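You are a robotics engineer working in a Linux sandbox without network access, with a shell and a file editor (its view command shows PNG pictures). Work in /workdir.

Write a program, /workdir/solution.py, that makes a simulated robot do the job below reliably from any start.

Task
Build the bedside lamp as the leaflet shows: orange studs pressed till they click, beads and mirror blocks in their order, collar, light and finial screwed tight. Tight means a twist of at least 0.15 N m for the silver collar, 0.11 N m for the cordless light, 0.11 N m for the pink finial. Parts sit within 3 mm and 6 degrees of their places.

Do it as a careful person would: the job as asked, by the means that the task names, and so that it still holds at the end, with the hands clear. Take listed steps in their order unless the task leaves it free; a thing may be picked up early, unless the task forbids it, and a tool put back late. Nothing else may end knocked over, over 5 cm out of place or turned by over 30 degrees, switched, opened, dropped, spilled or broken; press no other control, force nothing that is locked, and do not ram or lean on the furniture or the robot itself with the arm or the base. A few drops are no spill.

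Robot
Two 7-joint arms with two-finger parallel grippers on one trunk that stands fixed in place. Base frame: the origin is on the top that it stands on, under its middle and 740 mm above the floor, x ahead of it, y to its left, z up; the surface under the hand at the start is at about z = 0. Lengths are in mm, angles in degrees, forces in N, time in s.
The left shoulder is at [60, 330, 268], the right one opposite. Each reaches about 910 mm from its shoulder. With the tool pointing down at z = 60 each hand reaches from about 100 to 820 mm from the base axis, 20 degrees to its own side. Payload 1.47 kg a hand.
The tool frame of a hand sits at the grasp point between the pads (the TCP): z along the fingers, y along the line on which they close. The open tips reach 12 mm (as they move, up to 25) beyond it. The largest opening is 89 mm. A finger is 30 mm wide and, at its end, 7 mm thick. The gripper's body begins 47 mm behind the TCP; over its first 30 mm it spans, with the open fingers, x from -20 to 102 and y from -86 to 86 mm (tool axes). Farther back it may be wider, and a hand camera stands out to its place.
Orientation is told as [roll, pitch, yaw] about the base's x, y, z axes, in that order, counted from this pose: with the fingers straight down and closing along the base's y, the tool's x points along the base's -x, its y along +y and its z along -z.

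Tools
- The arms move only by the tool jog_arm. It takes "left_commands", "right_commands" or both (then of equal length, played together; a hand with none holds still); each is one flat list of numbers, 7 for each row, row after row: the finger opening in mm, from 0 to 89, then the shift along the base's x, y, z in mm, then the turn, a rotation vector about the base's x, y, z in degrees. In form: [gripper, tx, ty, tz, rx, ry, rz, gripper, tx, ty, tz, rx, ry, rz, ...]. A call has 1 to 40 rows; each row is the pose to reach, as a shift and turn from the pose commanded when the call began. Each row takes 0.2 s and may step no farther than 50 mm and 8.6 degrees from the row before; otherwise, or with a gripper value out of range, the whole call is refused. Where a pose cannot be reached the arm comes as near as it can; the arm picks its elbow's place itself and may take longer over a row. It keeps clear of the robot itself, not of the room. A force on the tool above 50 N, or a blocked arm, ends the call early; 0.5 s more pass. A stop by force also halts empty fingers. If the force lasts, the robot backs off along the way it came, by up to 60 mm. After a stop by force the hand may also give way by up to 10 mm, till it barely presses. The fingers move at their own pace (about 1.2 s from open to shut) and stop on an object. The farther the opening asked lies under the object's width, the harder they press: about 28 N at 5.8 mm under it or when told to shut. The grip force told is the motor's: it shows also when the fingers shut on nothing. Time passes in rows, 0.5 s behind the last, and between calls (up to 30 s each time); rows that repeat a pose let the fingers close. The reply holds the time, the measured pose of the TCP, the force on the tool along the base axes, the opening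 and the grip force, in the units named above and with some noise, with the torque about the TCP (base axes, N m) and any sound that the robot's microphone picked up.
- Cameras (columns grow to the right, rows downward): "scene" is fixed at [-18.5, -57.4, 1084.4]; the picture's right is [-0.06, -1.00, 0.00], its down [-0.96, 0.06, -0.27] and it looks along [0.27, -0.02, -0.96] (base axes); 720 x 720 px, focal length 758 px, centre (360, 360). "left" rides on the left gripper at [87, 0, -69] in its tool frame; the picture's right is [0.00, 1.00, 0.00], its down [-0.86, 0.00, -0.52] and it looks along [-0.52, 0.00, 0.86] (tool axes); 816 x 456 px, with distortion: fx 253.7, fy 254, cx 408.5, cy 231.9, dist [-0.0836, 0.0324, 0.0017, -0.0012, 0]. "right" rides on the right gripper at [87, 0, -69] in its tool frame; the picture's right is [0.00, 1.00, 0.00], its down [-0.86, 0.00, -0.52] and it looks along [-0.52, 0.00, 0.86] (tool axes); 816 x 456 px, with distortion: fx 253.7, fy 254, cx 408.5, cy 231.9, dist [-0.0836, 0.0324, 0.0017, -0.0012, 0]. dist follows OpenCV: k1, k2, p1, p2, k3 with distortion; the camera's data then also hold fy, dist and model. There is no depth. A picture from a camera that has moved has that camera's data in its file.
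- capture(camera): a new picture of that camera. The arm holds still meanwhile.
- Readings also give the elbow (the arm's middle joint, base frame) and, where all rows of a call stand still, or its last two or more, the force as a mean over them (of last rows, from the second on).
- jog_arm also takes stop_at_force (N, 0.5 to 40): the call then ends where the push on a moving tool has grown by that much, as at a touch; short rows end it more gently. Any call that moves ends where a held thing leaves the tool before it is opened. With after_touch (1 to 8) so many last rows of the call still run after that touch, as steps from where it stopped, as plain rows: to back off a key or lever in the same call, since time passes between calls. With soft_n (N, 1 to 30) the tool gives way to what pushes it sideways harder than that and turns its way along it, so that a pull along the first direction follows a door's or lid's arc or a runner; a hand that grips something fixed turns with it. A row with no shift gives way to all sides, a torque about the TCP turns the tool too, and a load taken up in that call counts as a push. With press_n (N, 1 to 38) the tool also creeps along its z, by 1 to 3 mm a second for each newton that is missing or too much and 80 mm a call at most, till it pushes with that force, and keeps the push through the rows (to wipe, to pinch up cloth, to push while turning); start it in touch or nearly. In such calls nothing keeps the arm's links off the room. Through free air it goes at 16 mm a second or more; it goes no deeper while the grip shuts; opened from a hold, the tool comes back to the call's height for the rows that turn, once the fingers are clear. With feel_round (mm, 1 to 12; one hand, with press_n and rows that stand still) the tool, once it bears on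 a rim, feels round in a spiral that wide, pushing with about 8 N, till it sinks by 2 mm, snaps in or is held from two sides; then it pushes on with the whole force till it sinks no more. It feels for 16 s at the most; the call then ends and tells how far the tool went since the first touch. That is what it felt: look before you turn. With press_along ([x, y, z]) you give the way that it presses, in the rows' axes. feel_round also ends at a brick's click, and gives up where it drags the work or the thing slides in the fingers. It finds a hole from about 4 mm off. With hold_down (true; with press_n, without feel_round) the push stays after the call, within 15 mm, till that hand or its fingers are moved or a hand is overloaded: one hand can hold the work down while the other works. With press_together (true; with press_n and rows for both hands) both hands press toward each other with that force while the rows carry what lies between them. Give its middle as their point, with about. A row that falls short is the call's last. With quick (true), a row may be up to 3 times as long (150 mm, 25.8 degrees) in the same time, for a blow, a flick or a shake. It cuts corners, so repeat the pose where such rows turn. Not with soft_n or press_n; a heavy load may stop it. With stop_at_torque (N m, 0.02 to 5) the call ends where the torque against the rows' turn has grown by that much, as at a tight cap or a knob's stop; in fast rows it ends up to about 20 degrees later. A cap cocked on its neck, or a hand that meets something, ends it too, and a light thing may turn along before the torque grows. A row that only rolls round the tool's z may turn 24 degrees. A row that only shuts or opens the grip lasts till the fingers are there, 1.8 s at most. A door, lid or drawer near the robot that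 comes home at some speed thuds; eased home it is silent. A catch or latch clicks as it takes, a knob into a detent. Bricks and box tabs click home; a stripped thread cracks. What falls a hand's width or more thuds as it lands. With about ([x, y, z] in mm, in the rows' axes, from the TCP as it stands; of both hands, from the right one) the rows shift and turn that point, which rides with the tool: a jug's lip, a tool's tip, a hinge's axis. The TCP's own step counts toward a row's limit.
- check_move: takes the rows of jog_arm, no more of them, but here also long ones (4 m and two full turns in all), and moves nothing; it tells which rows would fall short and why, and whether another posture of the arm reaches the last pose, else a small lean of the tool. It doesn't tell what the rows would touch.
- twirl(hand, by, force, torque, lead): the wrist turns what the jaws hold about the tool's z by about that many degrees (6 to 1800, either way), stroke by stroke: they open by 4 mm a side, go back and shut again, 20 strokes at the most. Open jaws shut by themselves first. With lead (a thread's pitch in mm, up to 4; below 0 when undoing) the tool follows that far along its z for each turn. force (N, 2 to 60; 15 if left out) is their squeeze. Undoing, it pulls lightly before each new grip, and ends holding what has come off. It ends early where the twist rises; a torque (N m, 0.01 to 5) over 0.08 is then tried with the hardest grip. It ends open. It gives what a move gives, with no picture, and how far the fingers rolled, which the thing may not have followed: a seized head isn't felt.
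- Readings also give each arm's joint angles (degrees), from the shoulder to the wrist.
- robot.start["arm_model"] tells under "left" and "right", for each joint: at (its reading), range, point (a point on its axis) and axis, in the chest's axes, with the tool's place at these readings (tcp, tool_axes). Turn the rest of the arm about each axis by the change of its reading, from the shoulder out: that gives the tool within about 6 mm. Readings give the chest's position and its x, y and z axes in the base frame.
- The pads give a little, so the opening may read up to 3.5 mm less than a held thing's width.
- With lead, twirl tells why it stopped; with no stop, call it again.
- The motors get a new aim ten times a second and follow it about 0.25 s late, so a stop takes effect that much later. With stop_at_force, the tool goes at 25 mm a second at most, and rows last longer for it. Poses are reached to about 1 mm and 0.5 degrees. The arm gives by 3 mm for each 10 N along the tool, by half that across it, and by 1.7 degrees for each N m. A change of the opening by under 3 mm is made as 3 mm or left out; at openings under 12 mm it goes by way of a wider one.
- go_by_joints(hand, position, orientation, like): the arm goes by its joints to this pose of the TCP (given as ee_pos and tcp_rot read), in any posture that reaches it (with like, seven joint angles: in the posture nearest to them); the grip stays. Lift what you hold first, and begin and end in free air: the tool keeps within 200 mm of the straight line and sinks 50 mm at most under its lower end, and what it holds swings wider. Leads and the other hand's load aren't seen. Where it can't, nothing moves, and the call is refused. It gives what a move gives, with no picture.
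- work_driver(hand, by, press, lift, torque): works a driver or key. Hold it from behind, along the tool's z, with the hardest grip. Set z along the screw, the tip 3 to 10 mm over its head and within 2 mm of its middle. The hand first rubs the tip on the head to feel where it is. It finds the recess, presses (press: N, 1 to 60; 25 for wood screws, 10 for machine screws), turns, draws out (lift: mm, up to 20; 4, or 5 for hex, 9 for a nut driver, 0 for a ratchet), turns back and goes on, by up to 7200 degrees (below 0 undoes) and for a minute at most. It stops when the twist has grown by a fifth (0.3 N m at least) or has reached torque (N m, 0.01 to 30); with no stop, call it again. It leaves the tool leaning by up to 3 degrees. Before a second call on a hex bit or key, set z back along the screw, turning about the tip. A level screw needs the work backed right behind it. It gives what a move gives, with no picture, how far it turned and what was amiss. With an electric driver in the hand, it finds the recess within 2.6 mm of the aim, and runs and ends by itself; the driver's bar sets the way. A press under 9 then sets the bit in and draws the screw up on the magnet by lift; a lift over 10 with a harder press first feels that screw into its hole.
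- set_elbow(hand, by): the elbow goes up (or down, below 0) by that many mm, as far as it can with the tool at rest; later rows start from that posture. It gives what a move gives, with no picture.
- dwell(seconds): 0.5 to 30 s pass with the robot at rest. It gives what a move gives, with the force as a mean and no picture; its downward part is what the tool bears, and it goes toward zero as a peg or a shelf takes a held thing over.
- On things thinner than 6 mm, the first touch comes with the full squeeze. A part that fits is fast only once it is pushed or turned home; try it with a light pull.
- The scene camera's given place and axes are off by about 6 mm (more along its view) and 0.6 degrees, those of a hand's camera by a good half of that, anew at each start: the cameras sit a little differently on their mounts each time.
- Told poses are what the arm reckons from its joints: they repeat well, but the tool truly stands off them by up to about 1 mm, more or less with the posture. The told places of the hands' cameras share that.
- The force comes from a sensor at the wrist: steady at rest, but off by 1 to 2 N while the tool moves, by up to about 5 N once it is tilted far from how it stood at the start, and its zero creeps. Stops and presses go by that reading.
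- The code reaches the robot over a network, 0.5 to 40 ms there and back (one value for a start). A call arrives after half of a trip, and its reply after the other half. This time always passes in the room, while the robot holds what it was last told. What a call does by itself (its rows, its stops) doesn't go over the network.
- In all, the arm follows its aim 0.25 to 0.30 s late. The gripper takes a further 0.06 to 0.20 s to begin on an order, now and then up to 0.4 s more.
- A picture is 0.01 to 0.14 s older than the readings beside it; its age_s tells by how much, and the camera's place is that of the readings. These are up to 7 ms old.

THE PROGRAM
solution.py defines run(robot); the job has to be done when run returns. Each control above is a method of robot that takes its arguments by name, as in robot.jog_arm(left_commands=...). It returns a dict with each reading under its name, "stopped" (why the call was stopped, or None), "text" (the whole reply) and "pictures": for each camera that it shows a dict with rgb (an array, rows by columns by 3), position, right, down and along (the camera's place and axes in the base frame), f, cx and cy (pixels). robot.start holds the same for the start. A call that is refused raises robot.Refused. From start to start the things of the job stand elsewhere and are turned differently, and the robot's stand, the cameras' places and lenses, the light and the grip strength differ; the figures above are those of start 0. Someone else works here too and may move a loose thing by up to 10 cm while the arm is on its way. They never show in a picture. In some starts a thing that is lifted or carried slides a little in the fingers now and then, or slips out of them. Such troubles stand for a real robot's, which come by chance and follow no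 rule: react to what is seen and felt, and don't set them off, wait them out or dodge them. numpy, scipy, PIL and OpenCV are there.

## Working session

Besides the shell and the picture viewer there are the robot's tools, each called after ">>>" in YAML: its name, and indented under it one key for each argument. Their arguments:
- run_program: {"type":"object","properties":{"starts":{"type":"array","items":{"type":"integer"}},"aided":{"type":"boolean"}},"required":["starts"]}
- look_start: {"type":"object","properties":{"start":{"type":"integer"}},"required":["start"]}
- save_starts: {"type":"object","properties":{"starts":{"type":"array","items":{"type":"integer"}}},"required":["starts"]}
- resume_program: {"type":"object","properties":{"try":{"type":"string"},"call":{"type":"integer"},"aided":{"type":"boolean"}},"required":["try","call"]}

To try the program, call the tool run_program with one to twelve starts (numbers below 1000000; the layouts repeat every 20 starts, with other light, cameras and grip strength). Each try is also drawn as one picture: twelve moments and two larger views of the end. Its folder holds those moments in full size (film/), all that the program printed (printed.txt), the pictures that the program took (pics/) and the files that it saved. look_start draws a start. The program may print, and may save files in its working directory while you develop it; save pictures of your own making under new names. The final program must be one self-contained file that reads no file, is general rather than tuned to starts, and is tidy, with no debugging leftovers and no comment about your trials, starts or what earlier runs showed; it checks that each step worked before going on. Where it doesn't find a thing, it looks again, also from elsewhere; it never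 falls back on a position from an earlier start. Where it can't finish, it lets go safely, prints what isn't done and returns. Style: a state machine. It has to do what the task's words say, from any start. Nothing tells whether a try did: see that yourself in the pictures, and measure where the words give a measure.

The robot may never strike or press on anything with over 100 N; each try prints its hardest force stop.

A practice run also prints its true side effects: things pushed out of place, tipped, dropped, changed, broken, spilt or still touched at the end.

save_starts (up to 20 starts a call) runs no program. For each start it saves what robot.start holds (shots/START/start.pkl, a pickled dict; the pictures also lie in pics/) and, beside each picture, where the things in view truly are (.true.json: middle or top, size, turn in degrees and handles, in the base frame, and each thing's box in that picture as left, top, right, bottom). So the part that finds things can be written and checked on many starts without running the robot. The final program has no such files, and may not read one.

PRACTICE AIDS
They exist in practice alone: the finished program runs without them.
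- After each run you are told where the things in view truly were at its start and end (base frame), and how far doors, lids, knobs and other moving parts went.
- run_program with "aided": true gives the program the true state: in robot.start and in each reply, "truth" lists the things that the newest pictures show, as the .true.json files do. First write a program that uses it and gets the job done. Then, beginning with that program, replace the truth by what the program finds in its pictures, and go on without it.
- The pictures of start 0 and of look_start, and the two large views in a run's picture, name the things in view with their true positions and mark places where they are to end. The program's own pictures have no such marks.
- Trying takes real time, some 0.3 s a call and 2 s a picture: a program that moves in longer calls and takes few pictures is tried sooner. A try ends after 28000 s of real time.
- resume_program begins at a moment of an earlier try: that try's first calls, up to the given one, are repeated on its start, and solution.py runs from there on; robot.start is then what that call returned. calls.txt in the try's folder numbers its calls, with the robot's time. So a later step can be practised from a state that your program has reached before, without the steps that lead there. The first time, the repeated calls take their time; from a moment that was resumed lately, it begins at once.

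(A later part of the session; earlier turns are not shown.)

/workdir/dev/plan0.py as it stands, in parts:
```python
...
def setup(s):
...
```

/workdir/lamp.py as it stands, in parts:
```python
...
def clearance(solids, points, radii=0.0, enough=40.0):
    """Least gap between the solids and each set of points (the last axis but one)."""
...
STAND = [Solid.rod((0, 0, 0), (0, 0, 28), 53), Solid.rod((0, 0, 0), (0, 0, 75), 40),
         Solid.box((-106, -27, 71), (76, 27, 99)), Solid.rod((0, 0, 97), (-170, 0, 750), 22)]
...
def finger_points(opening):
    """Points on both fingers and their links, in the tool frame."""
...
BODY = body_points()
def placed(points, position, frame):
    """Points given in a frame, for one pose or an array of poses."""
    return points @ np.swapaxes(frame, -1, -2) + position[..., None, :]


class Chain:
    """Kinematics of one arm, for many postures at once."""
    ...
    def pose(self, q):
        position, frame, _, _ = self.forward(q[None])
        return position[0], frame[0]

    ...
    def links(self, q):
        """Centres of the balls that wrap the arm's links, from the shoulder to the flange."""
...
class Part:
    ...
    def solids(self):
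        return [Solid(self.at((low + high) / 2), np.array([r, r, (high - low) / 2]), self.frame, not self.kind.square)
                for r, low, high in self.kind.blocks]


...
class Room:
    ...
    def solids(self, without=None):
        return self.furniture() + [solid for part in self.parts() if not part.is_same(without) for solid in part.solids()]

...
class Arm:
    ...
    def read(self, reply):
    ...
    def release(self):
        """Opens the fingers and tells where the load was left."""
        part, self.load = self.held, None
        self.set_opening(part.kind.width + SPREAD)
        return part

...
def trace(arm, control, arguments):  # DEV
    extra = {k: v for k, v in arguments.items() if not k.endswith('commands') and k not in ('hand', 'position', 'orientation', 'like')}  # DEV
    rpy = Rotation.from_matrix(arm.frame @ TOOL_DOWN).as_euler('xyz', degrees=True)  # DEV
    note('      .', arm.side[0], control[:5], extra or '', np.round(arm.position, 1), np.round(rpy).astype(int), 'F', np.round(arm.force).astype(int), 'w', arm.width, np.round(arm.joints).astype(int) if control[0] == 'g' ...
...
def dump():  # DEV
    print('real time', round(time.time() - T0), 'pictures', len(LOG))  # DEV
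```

```bash
cd /workdir; python3 - <<'E'
import glob,re
for f in sorted(glob.glob('runs/016*/trace.txt')):
    L=open(f).read().splitlines(); out=[]; on=False; cur=''
    for l in L:
        if l.startswith('STATE press_stud'): on=True; cur='S'+l.split()[2]+':'
        elif l.startswith('STATE check') or l.startswith('STATE recover'):
            if on: out.append(cur)
            on=False
        elif on:
            m=re.match(r"\s+\. (.) jog_a (\{.*?\})? \[(.*?)\] .* F \[(.*?)\] w ([\d.]+) (.*)",l)
            if m:
                o=eval(m[2]) if m[2] else {}
                snd=' '.join(w for w in ('snap','pop','limit','thud','click') if w in m[6])
                tag='f' if 'feel_round' in o else 'p%d'%o['press_n'] if 'press_n' in o else 'd' if o.get('stop_at_force')==5 else 'u' if o else '.'
                if tag!='.' or snd: cur+=' %s=%.1f%s'%(tag,float(m[3].split()[2]),'('+snd+')' if snd else '')
            elif 'pull' in l: cur+=' pull'+l.split()[1]
    if f[-12:-10] in ('20','22','23','30','33','34'): print(f[-12:-10]); print('\n'.join('  '+o for o in out[:11]))
E
```

```text
20
  S0: d=69.2 f=59.8(snap)
  S1: d=69.8 f=58.7(snap)
  S2: d=63.4 p14=61.0(snap)
  S3: d=61.6 p14=61.4 p20=61.3 p26=57.6 p34=57.3 u=57.3 pull-26.4
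  S3: d=63.0 p14=62.8 p20=62.7 p26=58.5 p34=57.1 u=57.1 pull-24.5
  S3: d=62.9 p14=62.7 p20=62.5 p26=57.7 p38=57.0 u=57.1 pull-28.0
  S3: d=63.5 p14=63.3 p20=63.0 p26=59.3 p38=57.5(limit) u=62.6 pull-0.2
  S3: d=61.5 p14=61.0 p20=60.9 p26=60.3 p38=57.7(limit) u=62.9 pull-0.1
  S3: d=63.8 p14=63.6 p20=63.5 p26=60.6 p38=57.3(snap)
22
  S0: d=61.6 p14=60.9 p20=59.8(snap)
  S1: d=61.8 p14=60.3(snap)
  S2: d=62.0 p14=61.7 p20=61.6 p26=57.3 p34=57.2 u=57.2 pull-25.8
  S2: d=61.8 p14=61.6 p20=61.5 p26=60.7 p34=57.1 u=57.1 pull-23.6
  S2: d=61.5 p14=60.4 p20=60.3 p26=59.7 p38=57.4(snap) .=57.2(pop)
  S3: d=69.3 f=60.0(snap)
23
  S0: d=61.9 p14=61.6 p20=59.2(snap)
  S1: d=62.3 p14=62.1 p20=61.3 p26=60.9 p34=58.1(snap)
  S2: d=67.8 f=61.2 p14=60.7 p20=60.5 p26=60.3 p34=58.2(snap) .=58.9(pop)
30
  S0: d=69.2 f=57.0 p14=57.0 p20=57.0 p26=57.0 p38=57.2 u=57.2 pull-0.1
  S0: d=63.1 p14=62.9 p20=62.7 p26=57.4(snap)
  S1: d=62.0 p14=61.3 p20=61.1 p26=58.8(snap)
  S2: d=61.2 p14=60.1(snap)
  S3: d=62.4 p14=62.2 p20=60.9 p26=60.1 p38=57.3 u=57.3 pull-0.1 .=57.4(snap)
  S3: d=59.3 p14=59.2 p20=58.9 p26=57.1 p38=57.2(pop) u=57.2 pull-0.3 .=57.0(snap)
  S3: d=61.1 p14=61.0 p20=61.0 p26=59.4 p38=57.2(pop) u=57.2 pull-25.5 .=57.1(snap)
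  S3: d=61.9 p14=61.8 p20=61.8 p26=59.7 p38=57.5(pop) u=57.5 pull-24.8
  S3: d=62.1 p14=62.1 p20=62.1 p26=59.5(snap)
33
  S0: d=61.9 p14=61.7 p20=61.6 p26=57.6(snap)
  S1: d=61.7 p14=61.3 p20=59.6 p26=59.4 p34=57.5(limit) u=62.0 pull0.1
  S1: d=62.2 p14=62.1 p20=61.9 p26=59.5 p34=57.7(limit) u=62.5 pull0.2
  S1: d=61.9 p14=61.6 p20=61.2 p26=60.4 p38=57.4 u=57.4 pull-27.1
  S1: d=62.4 p14=62.2 p20=62.1 p26=57.6 p38=57.6 u=57.6 pull-0.5
  S1: d=62.4 p14=62.2 p20=62.1 p26=57.4 p38=57.4 u=57.4 pull-0.4 .=57.4(snap)
  S1: d=61.4 p14=61.3 p20=61.2 p26=57.6 p38=57.4(pop) u=58.3 pull-3.3
  S1: d=62.7 p14=62.3 p20=62.1 p26=60.4 p38=57.9(limit) u=61.5 pull0.1
  S1: d=64.6 p14=64.3 p20=63.9 p26=57.8 p38=57.2(snap) .=57.1(pop)
  S2: d=62.0 p14=61.6 p20=61.3 p26=58.8(snap)
34
  S0: d=61.3 p14=60.8 p20=60.7 p26=59.4 p34=57.3(snap)
  S1: d=61.3 p14=60.8 p20=60.6 p26=59.2 p34=57.1(snap)
  S2: d=68.5 f=58.9(snap)
  S3: d=68.4 f=57.9(snap)
```

```bash
cd /workdir; awk '/STATE press_stud 3/,/STATE take_hold/' runs/016_start20/trace.txt | head -24 | cut -c1-250; echo; awk '/STATE press_stud 2/,/STATE choose/' runs/016_start23/trace.txt | head -24 | cut -c1-250
```

```text
STATE press_stud 3 sb 0 t 1167 308
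      . l jog_a {'stop_at_force': 5} [443.9 -52.5  61.6] [ 0  0 29] F [0 0 1] w 17.9    
    left 1.3
      . l jog_a {'press_n': 14} [444.1 -52.4  61.4] [ 0  0 29] F [-5  4 13] w 17.9    
      . l jog_a {'press_n': 20} [444.2 -52.6  61.3] [ 0  0 29] F [-7  6 19] w 17.9    
      . l jog_a {'press_n': 26} [444.7 -52.5  57.6] [ 0  0 29] F [-9  8 24] w 17.9    
      . l jog_a {'press_n': 34} [444.9 -52.7  57.3] [ 0  0 29] F [-12  12  34] w 17.9    
    left -3.0
      . l jog_a {'stop_at_force': 10} [445.  -52.8  57.3] [ 0  0 29] F [-9  8 26] w 17.9    
      . l jog_a  [445.1 -52.9  57.3] [ 0  0 29] F [-9  8 26] w 17.9    
    pull -26.4 rose 0.0
STATE let_go 3 sb 0 t 1246 322
      . l jog_a  [444.8 -52.3  57.4] [ 0  0 29] F [0 0 0] w 30.7    
STATE check 3 sb 0 t 1259 324
      . l jog_a  [443.7 -52.4  93.8] [ 0  0 29] F [0 0 0] w 30.7    
    lamp #50 lamp base [392.5 -53.3  10. ] tilt 0 yaw 44 score 0.43 [ 0.3 -0.8  0. ] err [-0.5 -0.3  0.5] true tilt 0 yaw -45.0 [10.0, 177.0]
    check #50 orange stud [443.4 -53.6  34. ] tilt 0 yaw 44 score 0.38 high 2.0 askew 0.0 err [-0.6 -0.6  1. ] true tilt 0 yaw 30.0 [33.0, 51.0]
STATE take_hold 3 sb 0 t 1264 326
STATE press_stud 3 sb 1 t 1296 337
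      . l jog_a {'stop_at_force': 5} [442.8 -53.6  63. ] [ 0  0 30] F [-2 -2  3] w 17.9    
    left 1.8
      . l jog_a {'press_n': 14} [443.  -54.   62.8] [ 0  0 30] F [-5  2 14] w 17.9    
      . l jog_a {'press_n': 20} [443.4 -54.   62.7] [ 0  0 30] F [-7  5 19] w 17.9    
      . l jog_a {'press_n': 26} [444.1 -53.9  58.5] [ 0  0 30] F [-9  7 23] w 17.9    

STATE press_stud 2 sb 0 t 1290 329
      . r jog_a {'stop_at_force': 5} [365.3 -24.2  67.8] [   0    0 -149] F [-1  0  0] w 16.8  row 11 (right hand): the force on the tool changed by as much as was asked; the commanded pose now lies on the row's li  
    left 6.8
      . r jog_a {'press_n': 34, 'feel_round': 3} [364.7 -25.   61.2] [   0    2 -149] F [0 0 0] w 16.5  row 5 (right hand): it sank and bears again, or is held from two sides; the commanded pose is now the measured one  [' [-0.4, -0.7, -0.7]']
    left 0.2
      . r jog_a {'press_n': 14} [364.8 -24.6  60.7] [   0    2 -149] F [-4 -4 12] w 16.5    
      . r jog_a {'press_n': 20} [364.9 -24.6  60.5] [   0    2 -149] F [-7 -7 20] w 16.5    
      . r jog_a {'press_n': 26} [365.  -24.5  60.3] [   0    2 -149] F [-9 -9 26] w 16.5    
      . r jog_a {'press_n': 34} [366.  -23.9  58.2] [   0    2 -149] F [ -8 -10  32] w 16.5   snap 
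    left -2.8
STATE let_go 2 sb 0 t 1414 348
      . r jog_a  [366.1 -23.7  58.9] [   0    2 -149] F [0 0 0] w 30.7   pop 
STATE check 2 sb 0 t 1430 350
      . r jog_a  [365.  -24.2  93.8] [   0    2 -149] F [0 0 0] w 30.7    
SETBACK the right hand cannot rise
STATE recover 2 sb 1 t 1433 352
      . r jog_a  [365.1 -24.4  93.5] [   0    2 -149] F [0 0 0] w 30.7    
      . r jog_a  [364.6 -24.6 233.2] [   0    2 -149] F [0 0 0] w 30.7    
STATE choose 2 sb 1 t 1438 354
```

```bash
cd /workdir
cat > dev/ref0.py <<'E'
import sys; sys.path.insert(0,'/workdir'); sys.path.insert(0,'/workdir/dev')
from plan0 import *
import re
b=setup(0); arms={'l':b.arms[0],'r':b.arms[1]}
rows=[]
for f in sorted(glob.glob('/workdir/runs/016*/trace.txt')):
    J={'l':None,'r':None}; last='l'
    for l in open(f):
        m=re.match(r"\s+\. (.) go_by .* w [\d.]+ \[(.*?)\]",l)
        if m:
            q=np.array(m[2].split(),float); s=m[1]
            if J[s] is not None and J['lr'[s=='l']] is not None: rows.append((1,s,J[s],q))
            J[s]=q; last=s
        m=re.match(r"\s+refused go_by_joints .*moved \[(.*?)\] \[(.*?)\]",l)
        if m:
            a=np.array(m[1].split(),float); q=np.array(m[2].split(','),float)
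            s=min('lr',key=lambda s:np.abs(J[s]-a).max()-0.1*(s==last))
            rows.append((0,s,a,q))
U={}
for r in rows: U.setdefault((r[0],r[1],*np.round(r[3]/3)),r)
rows=list(U.values()); pickle.dump(rows,open('/workdir/dev/refusals.pkl','wb'))
np.set_printoptions(precision=0,suppress=True,linewidth=200)
def feats(s,q):
    arm=arms[s]; p,fr=arm.chain.pose(q); o=arm.other; 
    body=placed(np.vstack([BODY,finger_points(50.)]),p,fr)[None]; L=arm.chain.links(q[None])
    other=o.solids(o.home)
    return p,[min(clearance(S,body,enough=400.)[0],clearance(S,L,Chain.LINK_RADII,enough=400.)[0]) for S in (other,STAND)]
for ok in (0,1):
    R=[(r,)+feats(r[1],r[3]) for r in rows if r[0]==ok]; R.sort(key=lambda x:x[2][0]*(1 if ok else -1))
    print('ok' if ok else 'refused',len(R))
    for r,p,g in R[:22]: print('  ',r[1],r[3],p,np.array(g))
E
export OMP_NUM_THREADS=1; python3 dev/ref0.py; grep -h "feel_round" runs/016*/trace.txt | grep "'press_n': 34" | grep -c snap;  grep -h "feel_round" runs/016*/trace.txt | grep "'press_n': 34" | grep -v snap | cut -c1-260
```

```text
refused 175
   r [103. -29.   5. 145. -18.  98. -30.] [  85. -136.  236.] [182.  19.]
   l [ 77.  -2.  -0. 119.  -0.  63. -73.] [ 165. -117.  232.] [ 53. 143.]
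   l [ 77.  -2.  -0. 118.  -0.  63. -73.] [ 161. -119.  232.] [ 50. 140.]
   l [ 80.  -1.  -0. 116.  -5.  66. -68.] [ 160. -120.  233.] [ 46. 130.]
   l [ 76.   0.   2. 122.   7.  38. 164.] [ 161. -198.  236.] [ 44. 127.]
   l [  74.   29.    0.   77.   -0.   74. -136.] [ 230. -260.  232.] [ 42. 150.]
   l [ 88.   3.  -2. 115. -28.  62.  98.] [ 175. -154.  236.] [42. 88.]
   l [ 88.   4.  -2. 114. -28.  64. -80.] [ 179. -154.  236.] [40. 93.]
   l [ 79.   9.  -0. 105.   0.  66.  94.] [ 155. -181.  232.] [ 40. 137.]
   l [ 79.   9.  -0. 105.   0.  66.  95.] [ 155. -181.  232.] [ 40. 137.]
   l [ 80.   9.  -0. 105.   0.  66.  95.] [ 155. -181.  232.] [ 40. 137.]
   l [ 89.   3.  -2. 114. -28.  63. -80.] [ 175. -154.  236.] [39. 90.]
   l [ 88.   4.  -2. 113. -28.  65. -79.] [ 179. -154.  236.] [39. 93.]
   l [ 88.   4.  -2. 113. -28.  65. 101.] [ 179. -154.  236.] [39. 93.]
   l [ 89.   4.  -2. 114. -28.  64. 100.] [ 175. -154.  236.] [39. 89.]
   l [ 88.   5.  -2. 113. -28.  65. -78.] [ 180. -154.  236.] [38. 93.]
   l [ 89.   4.  -2. 114. -28.  64. -79.] [ 175. -154.  236.] [38. 90.]
   l [ 89.   4.  -2. 114. -28.  64. 101.] [ 175. -154.  236.] [38. 90.]
   l [ 88.   5.  -2. 112. -27.  66. -77.] [ 179. -154.  236.] [37. 93.]
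   l [ 89.   4.  -2. 114. -28.  65. -79.] [ 175. -154.  236.] [37. 90.]
   l [ 89.   4.  -2. 114. -28.  65. 101.] [ 175. -154.  236.] [37. 90.]
   l [ 91.   3.  -2. 116. -34.  63. -77.] [ 173. -154.  237.] [36. 74.]
ok 1605
   l [ 73.  42.   2.  59.   3.  71. 148.] [ 235. -344.  228.] [ 19. 142.]
   r [  58.   42.   10.   63.   30.   94. -116.] [184. 258. 230.] [ 20. 189.]
   r [73. 34.  2. 69. -1. 77. 15.] [231. 281. 233.] [ 21. 146.]
   r [  60.   39.    9.   66.   26.   90. -115.] [188. 259. 229.] [ 23. 186.]
   r [73. 29.  2. 77.  4. 76. 73.] [204. 259. 230.] [ 24. 150.]
   l [73. 28.  2. 79. -1. 73. 30.] [ 223. -258.  229.] [ 25. 151.]
   r [  58.   42.   10.   61.   29.   95. -117.] [190. 259. 240.] [ 25. 189.]
   l [71. 28.  3. 78.  9. 77. 72.] [ 194. -254.  235.] [ 26. 158.]
   l [71. 29.  2. 77.  9. 77. 71.] [ 205. -256.  232.] [ 33. 159.]
   l [ 71.  45.   2.  50.  -2.  84. -62.] [ 270. -309.  240.] [ 35. 146.]
   r [71. 31.  2. 73.  8. 80. 66.] [209. 258. 236.] [ 36. 158.]
   l [73. 29.  2. 77. -1. 74. 44.] [ 225. -262.  232.] [ 37. 150.]
   r [ 76.   7.  10. 109. -10. 103. -12.] [128.   1. 235.] [38. 72.]
   l [73. 29.  2. 77. -1. 74. 60.] [ 225. -262.  232.] [ 39. 150.]
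   l [71. 29.  4. 77. -2. 74. 45.] [ 230. -261.  233.] [ 43. 155.]
   l [ 93.   2.   2. 120. -50. 102. 134.] [228. -12. 290.] [43. 28.]
   l [ 71.   0.   7. 123.   7.  38. 163.] [ 160. -195.  231.] [ 46. 125.]
   l [73. 29.  1. 77. -1. 74. 44.] [ 234. -259.  232.] [ 46. 152.]
   r [70. 43.  2. 54. -1. 83.  7.] [274. 298. 235.] [ 46. 153.]
   r [ 70.  45.   3.  52.   8.  81. 102.] [236. 326. 233.] [ 47. 150.]
   l [70. 48.  1. 47. -1. 86. -4.] [ 286. -303.  224.] [ 48. 148.]
   l [ 76.  37.   1.  66. -17. 114. -25.] [ 243. -124.  236.] [ 48. 131.]
11
      . r jog_a {'press_n': 34, 'feel_round': 3} [364.7 -25.   61.2] [   0    2 -149] F [0 0 0] w 16.5  row 5 (right hand): it sank and bears again, or is held from two sides; the commanded pose is now the measured one  [' [-0.4, -0.7, -0.7]']
      . l jog_a {'press_n': 34, 'feel_round': 3} [328.   87.5  57.7] [ -1   1 144] F [-1  0  1] w 17.7  row 5 (left hand): it sank and bears again, or is held from two sides; the commanded pose is now the measured one  [' [-0.1, -0.5, -4.2]']
      . l jog_a {'press_n': 34, 'feel_round': 3} [246.9  82.7  57. ] [ 0  0 90] F [-2  2  4] w 16.7  row 5 (left hand): it sank and bears again, or is held from two sides; the commanded pose is now the measured one  [' [0.6, 2.0, -12.0]']
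      . r jog_a {'press_n': 34, 'feel_round': 3} [391.2  74.   62.1] [  0   0 179] F [-1 -1  1] w 16.8  row 5 (right hand): it sank and bears again, or is held from two sides; the commanded pose is now the measured one  [' [-1.9, 1.0, -7.9]']
      . l jog_a {'press_n': 34, 'feel_round': 3} [ 389.8 -138.4   67. ] [   0    1 -175] F [ 3 -2  6] w 16.7    [' [-7.7, -8.2, -3.1]']
      . l jog_a {'press_n': 34, 'feel_round': 3} [ 395.6 -141.7   63.3] [   0    0 -176] F [ 1 -2 -1] w 16.7    [' [-4.9, -11.8, -5.2]']
```

```bash
cd /workdir; wc -l src/*.py; ls dev runs | head -80
```

```text
  110 src/a_geometry.py
  136 src/b_robot.py
  176 src/c_kit.py
  224 src/d_vision.py
  181 src/e_room.py
  236 src/f_arm.py
  127 src/g_plans.py
  469 src/h_builder.py
   29 src/z_dev.py
 1688 total
dev:
cal0.py
cal1.py
close0.py
collect.py
det0.py
det1.py
det2.py
mats.pkl
mounts.pkl
ov.py
plan0.py
ref0.py
refusals.pkl
shape.py

runs:
002_start18
003_start0
004_start0
005_start0
006_start0
007_start0
008_start0
009_start0
010_start0
011_start0
012_start9
013_start0
014_start10
014_start12
014_start16
014_start17
014_start18
014_start2
014_start3
014_start5
014_start9
015_start0
015_start11
015_start7
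016_start20
016_start21
016_start22
016_start23
016_start27
016_start30
016_start31
016_start32
016_start33
016_start34
016_start37
016_start38
```

```bash
cd /workdir; cat src/a_geometry.py src/b_robot.py src/c_kit.py
```

```text
"""Builds the bedside lamp: studs, beads and mirror blocks, collar, light, shade, finial.

Lengths are in mm, angles in degrees, forces in N. Every place is found anew with the
hand cameras; only the shapes of the robot and of the kit are known beforehand.
"""
from contextlib import suppress
from dataclasses import dataclass, field
from itertools import product

import cv2
import numpy as np
from scipy.spatial.transform import Rotation

UP = np.array([0.0, 0.0, 1.0])
TOOL_DOWN = np.diag([-1.0, 1.0, -1.0])


class Setback(Exception):
    """A step did not go as planned; the state machine looks again and retries."""


# ----------------------------------------------------------------------------- geometry

def unit(v):
    return v / np.maximum(np.linalg.norm(v, axis=-1, keepdims=True), 1e-9)


def turn(vector):
    """Rotation matrix of a rotation vector."""
    return Rotation.from_rotvec(vector, degrees=True).as_matrix()


def turn_between(start, end):
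    """Rotation vector that takes one orientation to another."""
    return Rotation.from_matrix(end @ np.swapaxes(start, -1, -2)).as_rotvec(degrees=True)


def heading(angle):
    return np.array([np.cos(np.radians(angle)), np.sin(np.radians(angle)), 0.0])


def bearing(v):
    return np.degrees(np.arctan2(v[1], v[0]))


def wrap(angle, period=360.0):
    return (angle + period / 2) % period - period / 2


def angle_between(a, b):
    return np.degrees(np.arccos(np.clip(a @ b, -1.0, 1.0)))


def apart(a, b):
    """Distance seen from above."""
    return float(np.hypot(a[0] - b[0], a[1] - b[1]))


def hand_frame(yaw, lean=0.0):
    """Tool axes; a positive lean raises the camera's side of the hand."""
    return turn(UP * yaw) @ turn([0.0, lean, 0.0]) @ TOOL_DOWN


def upright_frame(axis, yaw=0.0):
    """Axes of a thing that was turned by yaw and then tipped so that its z lies along axis."""
    hinge = np.cross(UP, axis)
    hinge = unit(hinge) if np.linalg.norm(hinge) > 1e-6 else np.array([1.0, 0.0, 0.0])
    return turn(hinge * angle_between(UP, axis)) @ turn(UP * yaw)


@dataclass
class Solid:
    """A box, or with round set a cylinder along its z, that the robot keeps clear of."""
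    centre: np.ndarray
    half: np.ndarray
    frame: np.ndarray = field(default_factory=lambda: np.eye(3))
    round: bool = False

    @classmethod
    def box(cls, low, high):
        low, high = np.array(low, float), np.array(high, float)
        return cls((low + high) / 2, (high - low) / 2)

    @classmethod
    def rod(cls, a, b, radius):
        a, b = np.array(a, float), np.array(b, float)
        half = np.array([radius, radius, np.linalg.norm(b - a) / 2])
        return cls((a + b) / 2, half, upright_frame(unit(b - a)), True)

    def distance(self, points):
        local = np.abs((points - self.centre) @ self.frame)
        if self.round:
            local = np.stack([np.hypot(local[..., 0], local[..., 1]), local[..., 2]], -1)
        over = local - (self.half[1:] if self.round else self.half)
        outside = np.maximum(over, 0)
        return np.sqrt((outside * outside).sum(-1)) + np.minimum(over.max(-1), 0)


def clearance(solids, points, radii=0.0, enough=40.0):
    """Least gap between the solids and each set of points (the last axis but one)."""
    gap = np.full(points.shape[:-2], enough)
    flat = points.reshape(-1, 3)
    low, high = flat.min(0), flat.max(0)
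    for solid in solids:
        reach = np.abs(solid.frame) @ solid.half + enough + np.max(radii)
        if np.all(solid.centre + reach > low) and np.all(solid.centre - reach < high):
            gap = np.minimum(gap, (solid.distance(points) - radii).min(-1))
    return gap


# ----------------------------------------------------------------------------- the robot's shape

FULL_OPEN = 89.0
SPREAD = 14.0        # by which the open fingers are wider than a part
POST_IN_HAND = 45.0  # how far a post can reach in behind the TCP
FINGER_HALF_WIDTH = 16.0
LENS = np.array([87.0, 0.0, -69.0])
LENS_AXIS = np.array([-0.5172, 0.0, 0.8558])
STAND = [Solid.rod((0, 0, 0), (0, 0, 28), 53), Solid.rod((0, 0, 0), (0, 0, 75), 40),
         Solid.box((-106, -27, 71), (76, 27, 99)), Solid.rod((0, 0, 97), (-170, 0, 750), 22)]


def tip_reach(opening):
    """How far the finger tips stand beyond the TCP; they swing on links 55 mm long."""
    return np.sqrt(55.0 ** 2 - (opening / 2 - 9.0) ** 2) - 30.0


def lattice(xs, ys, zs):
    return np.stack(np.meshgrid(xs, ys, zs, indexing="ij"), -1).reshape(-1, 3)


def finger_points(opening):
    """Points on both fingers and their links, in the tool frame."""
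    tip, inner = tip_reach(opening), opening / 2
    across = np.linspace(-FINGER_HALF_WIDTH, FINGER_HALF_WIDTH, 5)
    one = np.vstack([lattice(across, [inner, inner + 7], [tip, tip - 6]),
                     lattice(across, [inner, inner + 14], tip - np.array([12, 24, 36, 48])),
                     lattice([-7, 7], [inner + 26], [tip - 46]),
                     lattice([-7, 7], [62 + max(0, opening - 18) * 0.34], [-46, -58, -72])])
    return np.vstack([one, one * [1, -1, 1]])


def body_points():
    """Points on the gripper's body, the box on its back and the camera, in the tool frame."""
    around = np.radians(np.arange(0, 360, 18))
    oval = np.sign([np.cos(around), np.sin(around)]) * np.abs([np.cos(around), np.sin(around)]) ** 0.7
    rings = [np.c_[oval[0] * x, oval[1] * y, np.full(len(around), z)] for z, x, y in
             ((-47, 24, 52), (-72, 28, 53), (-98, 31, 51), (-124, 34, 47), (-150, 37, 41), (-185, 37, 37))]
    camera = lattice([-13, 13], [-13, 0, 13], [-26, -13, 0]) @ turn([0, -31.1, 0]).T + LENS
    bracket = np.vstack([np.linspace([37, y, -120], [78, y, -92], 5) for y in (-7, 7)])
    return np.vstack(rings + [lattice([-12, 0, 12], np.linspace(-40, 40, 7), [-47]), camera, bracket,
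                              lattice([-44, -56], [-18, -6, 6, 18], [-80, -100, -121])])


BODY = body_points()


def placed(points, position, frame):
    """Points given in a frame, for one pose or an array of poses."""
    return points @ np.swapaxes(frame, -1, -2) + position[..., None, :]


class Chain:
    """Kinematics of one arm, for many postures at once."""
    LINK_RADII = np.array([72.0, 72, 72, 72, 70, 62, 58, 62, 78, 52, 46])

    def __init__(self, model, origin):
        self.at = np.array(model["at"], float)
        self.low, self.high = np.array(model["range"], float).T
        self.points = np.array(model["point"], float) + origin
        self.axes = unit(np.array(model["axis"], float))
        self.tcp = np.array(model["tcp"], float) + origin
        self.frame = Rotation.from_matrix(np.array(model["tool_axes"], float).T).as_matrix()
        self.cross = np.array([np.cross(np.eye(3), axis) for axis in self.axes])
        self.shoulder = self.points[0]
        foot = self.shoulder * [1, 1, 0]
        self.column = [Solid.rod(foot, foot + UP * 20, 65), Solid.rod(foot, foot + UP * 160, 50),
                       Solid.rod(foot + UP * 160, self.shoulder + UP * 50, 85),
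                       Solid.box(foot + [-105, -30, 0], foot + [0, 30, 70])]

    def forward(self, q):
        """Tool position, tool axes, joint points and joint axes of postures q."""
        angles = np.radians(q - self.at)[..., None, None]
        frame, shift = np.tile(np.eye(3), (len(q), 1, 1)), np.zeros((len(q), 3))
        points, axes = [], []
        for i, cross in enumerate(self.cross):
            points.append(frame @ self.points[i] + shift)
            axes.append(frame @ self.axes[i])
            frame = frame @ (np.eye(3) + np.sin(angles[:, i]) * cross + (1 - np.cos(angles[:, i])) * (cross @ cross))
            shift = points[i] - frame @ self.points[i]
        return frame @ self.tcp + shift, frame @ self.frame, np.stack(points, 1), np.stack(axes, 1)

    def pose(self, q):
        position, frame, _, _ = self.forward(q[None])
        return position[0], frame[0]

    def follow(self, q, position, frame, steps=4, settle=False):
        """Least joint motion to a pose, as the robot does it; settle also raises the elbow."""
        q = np.array(q, float)
        for step in range(steps + 1):
            at, axes, points, spins = self.forward(q)
            error = np.c_[(position - at) / 300, np.radians(turn_between(axes, frame))]
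            if step == steps:
                return q, np.abs(error).max(1) < 0.004
            jacobian = np.concatenate([np.cross(spins, at[:, None] - points) / 300, spins], 2)
            flipped = np.swapaxes(jacobian, 1, 2)
            inverse = jacobian @ np.linalg.inv(flipped @ jacobian + 1e-4 * np.eye(6))
            move = (inverse @ error[..., None])[..., 0]
            if settle and step < steps - 3:
                wish = np.radians(-q * [0, 0, 0.4, 0, 0.1, 0, 0])[..., None]
                move += (wish - inverse @ (flipped @ wish))[..., 0]
            q += np.degrees(move * np.minimum(1, 0.5 / (np.abs(move).max(1, keepdims=True) + 1e-9)))
            if settle:
                q[:, 6] = wrap(q[:, 6])
                q[:, :6] = np.clip(q[:, :6], self.low[:6], self.high[:6])

    def solve(self, position, frame):
        """Elbow-up postures for an array of poses, and which of them reach their pose."""
        wrist = position - frame[:, :, 2] * 200 - self.shoulder
        q = np.tile([0.0, -10.0, 0.0, 120.0, 0.0, 60.0, 0.0], (len(position), 1))
        q[:, 0] = np.degrees(np.arctan2(wrist[:, 1], wrist[:, 0])) * self.axes[0, 2]
        _, axes, _, spins = self.forward(q)
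        roll = np.einsum("ni,ni->n", np.cross(axes[:, :, 1], frame[:, :, 1]), spins[:, 6])
        q[:, 6] = np.degrees(np.arctan2(roll, np.einsum("ni,ni->n", axes[:, :, 1], frame[:, :, 1])))
        return self.follow(q, position, frame, 22, settle=True)

    def slack(self, q):
        """Degrees left to the nearest joint limit or to a stretched elbow."""
        return np.minimum(np.minimum(q - self.low, self.high - q).min(-1), q[..., 3] - 30)

    def links(self, q):
        """Centres of the balls that wrap the arm's links, from the shoulder to the flange."""
        points = self.forward(q)[2]
        shoulder, elbow, wrist, flange = points[:, 1], points[:, 3], points[:, 5], points[:, 6]
        return np.stack([shoulder + (elbow - shoulder) * s for s in (0.25, 0.5, 0.75, 1)]
                        + [elbow + (wrist - elbow) * s for s in (0.2, 0.4, 0.6, 0.8, 1)]
                        + [wrist + (flange - wrist) * s for s in (0.55, 1)], 1)


def hand_outlines(opening):
    """The convex pieces of the gripper that show in its camera's picture, in the tool frame."""
    tip, inner = tip_reach(opening), opening / 2
    finger = np.vstack([lattice([-14, 14], [inner, inner + 7], [tip]),
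                        lattice([-16, 16], [inner, inner + 14], [tip - 12, tip - 48])])
    link = np.vstack([lattice([-17, 17], [inner, inner + 30], [tip - 44]), lattice([-17, 17], [25, 90], [-60])])
    return [finger, link, finger * [1, -1, 1], link * [1, -1, 1], lattice([-24, 24], [-52, 52], [-47, -80])]


# ----------------------------------------------------------------------------- the kit

SMOOTH, CREASE, HOLE = 0, 1, 2


def turned_edges(profile, sides=36, at=(0.0, 0.0), sharp=50.0):
    """Edge samples of a turned or square piece, given as (radius, height) from its foot up.

    Each row holds a point, the stretch of edge that it stands for, the normals of the two
    faces that meet there, and its sort: a smooth edge shows only as part of the outline.
    """
    profile = np.array(profile, float)
    slopes = unit(np.diff(profile, axis=0))
    outward = np.c_[slopes[:, 1], -slopes[:, 0]]
    half = 180.0 / sides
    corner = 1 / np.cos(np.radians(half)) if sides == 4 else 1.0
    rows = []

    def add(a, b, one, other, sort):
        count = int(np.ceil(np.linalg.norm(b - a) / 4))
        for i in range(count):
            rows.append([a + (b - a) * (i + 0.5) / count + [*at, 0], (b - a) / count, one, other, [sort] * 3])

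    for angle in np.arange(sides) * 2 * half:
        left, right = ([heading(angle + side) * r * corner + UP * z for r, z in profile] for side in (-half, half))
        faces, following = ([heading(angle + side) * r + UP * z for r, z in outward] for side in (0, 2 * half))
        for i in range(len(profile)):
            below, above = faces[max(i - 1, 0)], faces[min(i, len(faces) - 1)]
            if below is above and abs(below[2]) == 1 and profile[i, 0] < 5:
                add(*(left[i], right[i])[::int(below[2])], below, above, HOLE)
            else:
                add(left[i], right[i], below, above, CREASE * (below is above or angle_between(below, above) > sharp))
            if i and profile[i, 1] > profile[i - 1, 1]:
                add(right[i - 1], right[i], below, following[i - 1], SMOOTH)
    return np.array(rows, float)


def spoke_edges(inner, outer, height, width):
    return np.array([[heading(angle) * r + heading(angle + 90) * side + UP * height, heading(angle) * 4, UP, UP, [CREASE] * 3]
                     for angle in (0, 120, 240) for r in np.arange(inner, outer, 4) for side in (-width / 2, width / 2)])


def finger_edges():
    """The outline of the fully open fingers as their camera sees it, in the tool frame."""
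    x, y, z = np.eye(3)
    lines = (((14, 52.5, -2), (14, 52.5, 9), x, y), ((14, 53.5, -22), (14, 53.5, -10), x, y),
             ((14, 47.5, 11.35), (14, 51.5, 11.35), x, z), ((-10, 44.4, 10.2), (9, 44.4, 10.2), -y, z),
             ((-14.4, 44.4, -12), (-14.4, 44.4, 6), -y, -x))
    one = np.array([[point, np.subtract(b, a) / 4, face, other, [CREASE] * 3]
                    for a, b, face, other in lines for point in np.linspace(a, b, 4)])
    return np.vstack([one, np.concatenate([one[:, :4] * [1, -1, 1], one[:, 4:]], 1)])


@dataclass(eq=False)
class Kind:
    """Shape and look of a part; heights count from its foot along its axis."""
    name: str
    colour: str
    blocks: tuple            # (radius, from, to) of the solids that wrap it
    edges: np.ndarray
    period: int = 0          # turn about its axis after which it looks the same; 0 if round
    tilts: tuple = ()        # tilts at which it can come to rest, other than upright
    wobble: float = 5.0      # tilt from which it still falls back on its foot
    grip: float = 0.0        # height that goes between the pads
    depth: float = 0.0       # how far the finger tips reach beyond that
    width: float = 0.0       # the opening that it is held with
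    twist: float = 0.0       # N m to which it is screwed, somewhat over the least that is asked
    pitch: float = 1.25      # of its thread

    def __post_init__(self):
        self.radius, self.height = self.blocks[0][0], self.blocks[-1][2]
        self.square = self.period == 90


def bead(colour, look):
    edges = turned_edges(((4, 0), (12.5, 0), (16.5, 2.5), (16.5, 10.5), (12.5, 13), (4, 13)), sharp=90)
    return Kind(colour + " bead", look, ((16.5, 0, 13),), edges, tilts=(28, 90), wobble=40, grip=6.5, depth=4.5, width=31.5)


FINGERS = Kind("fingers", "black", ((0, 0, 0),), finger_edges())
MAT_TOP = 10.0
PLATE_TOP, POST_TOP = 22.0, 167.0
PINS = np.array([[36.0, 36, 0], [-36, 36, 0], [-36, -36, 0], [36, -36, 0]])
BASE = Kind("lamp base", "dark", ((50, 0, PLATE_TOP), (4, PLATE_TOP, POST_TOP)), np.vstack(
    [turned_edges(((50, 20), (0, 20)), 4), turned_edges(((4, 100), (4, 166), (0, 166)), 12, sharp=100)]
    + [turned_edges(((2.5, 30.5), (0, 30.5)), 12, pin[:2]) for pin in PINS]), period=90)
STUD = Kind("orange stud", "orange", ((9, 0, 18),),
            turned_edges(((2.7, 0), (8.6, 0), (8.6, 12.8), (3.8, 18), (0, 18)), sharp=80),
            tilts=(90, 180), wobble=28, grip=8, depth=4.5, width=17.3)
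BLACK_BEAD, PINK_BEAD, BLUE_BEAD = bead("black", "dark"), bead("pink", "pink"), bead("blue", "blue")
BLOCK = Kind("mirror block", "pale", ((14, 0, 28),), turned_edges(((4.3, 0.7), (13.8, 0.7), (13.8, 27.3), (4.3, 27.3)), 4),
             period=90, tilts=(25, 90), wobble=25, grip=20, depth=17.5, width=27.9)
COLLAR = Kind("silver collar", "pale", ((14.5, 0, 16), (4, 16, 24)), np.vstack(
    [turned_edges(((4, 0), (14.4, 0), (14.4, 15.5), (0, 15.5))), turned_edges(((3.2, 19), (3.2, 24), (0, 24)), 12)]),
    tilts=(28, 90, 146), wobble=36, grip=8, depth=5, width=27.5, twist=0.21)
LIGHT = Kind("cordless light", "pale", ((21, 0, 54), (3, 54, 73)), np.vstack(
    [turned_edges(((4, 0), (21, 0), (21, 12))), turned_edges(((21, 12), (21, 53), (0, 53))),
     turned_edges(((2.5, 57), (2.5, 72), (0, 72)), 12)]), tilts=(90,), grip=40, depth=10, width=39.5, twist=0.16)
SHADE = Kind("lamp shade", "pale", ((62.5, 0, 74), (12.5, 74, 82)), np.vstack(
    [turned_edges(((62.4, 0), (62.4, 74), (0, 74)), 48), turned_edges(((12.5, 82), (3, 82)), 24),
     spoke_edges(18, 58, 72.3, 3.7)]), period=120, grip=79.5, depth=4.5, width=24.0)
FINIAL = Kind("pink finial", "pink", ((12, 0, 22),),
              turned_edges(((3, 0), (12, 0), (12, 15.5), (4, 22), (0, 22)), sharp=80),
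              tilts=(90, 180), wobble=30, grip=8, depth=5, width=23.0, twist=0.16, pitch=0.8)


@dataclass(eq=False)
class Part:
    """A part with the place of its foot's middle and its axes."""
    kind: Kind
    foot: np.ndarray
    frame: np.ndarray
    score: float = 0.0
    evidence: float = 0.0

    @property
    def axis(self):
        return self.frame[:, 2]

    @property
    def tilt(self):
        return angle_between(UP, self.axis)

    @property
    def yaw(self):
        return bearing(self.frame[:, 0])

    @property
    def centre(self):
        """Middle of its body."""
        return self.at(self.kind.blocks[0][2] / 2)

    @property
    def bottom(self):
        """Height of its lowest point."""
        return self.points()[:, 2].min() if self.tilt > 1 else self.foot[2]

    def at(self, height):
        return self.foot + self.axis * height

    def is_same(self, other):
        return other is not None and other.kind is self.kind and np.linalg.norm(other.foot - self.foot) < 10

    def moved(self, position, frame):
        """The same part as seen from outside a frame that stands at this pose."""
        return Part(self.kind, frame @ self.foot + position, frame @ self.frame, self.score)

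    def seen_from(self, position, frame):
        return self.moved(-position @ frame, frame.T)

    def points(self):
        return placed(self.kind.edges[::3, 0], self.foot, self.frame)

    def solids(self):
        return [Solid(self.at((low + high) / 2), np.array([r, r, (high - low) / 2]), self.frame, not self.kind.square)
                for r, low, high in self.kind.blocks]


@dataclass(eq=False)
class Step:
    """One step of the leaflet."""
    kind: Kind
    place: np.ndarray        # of the part's foot, in the axes of the lamp's base
    lead_in: float           # how far over that place it meets its pin or post

    @property
    def part(self):
        return Part(self.kind, self.place, np.eye(3))


STACK = ((BLACK_BEAD, 22), (BLOCK, 35), (PINK_BEAD, 63), (BLOCK, 76), (BLUE_BEAD, 104), (BLOCK, 117), (BLACK_BEAD, 145))
LEAFLET = ([Step(STUD, pin + UP * PLATE_TOP, 8.5) for pin in PINS]
           + [Step(kind, UP * height, POST_TOP - height) for kind, height in STACK]
           + [Step(COLLAR, UP * 158, 9), Step(LIGHT, UP * 174.6, 7.5), Step(SHADE, UP * 158.6, 17), Step(FINIAL, UP * 240.6, 7)])
```

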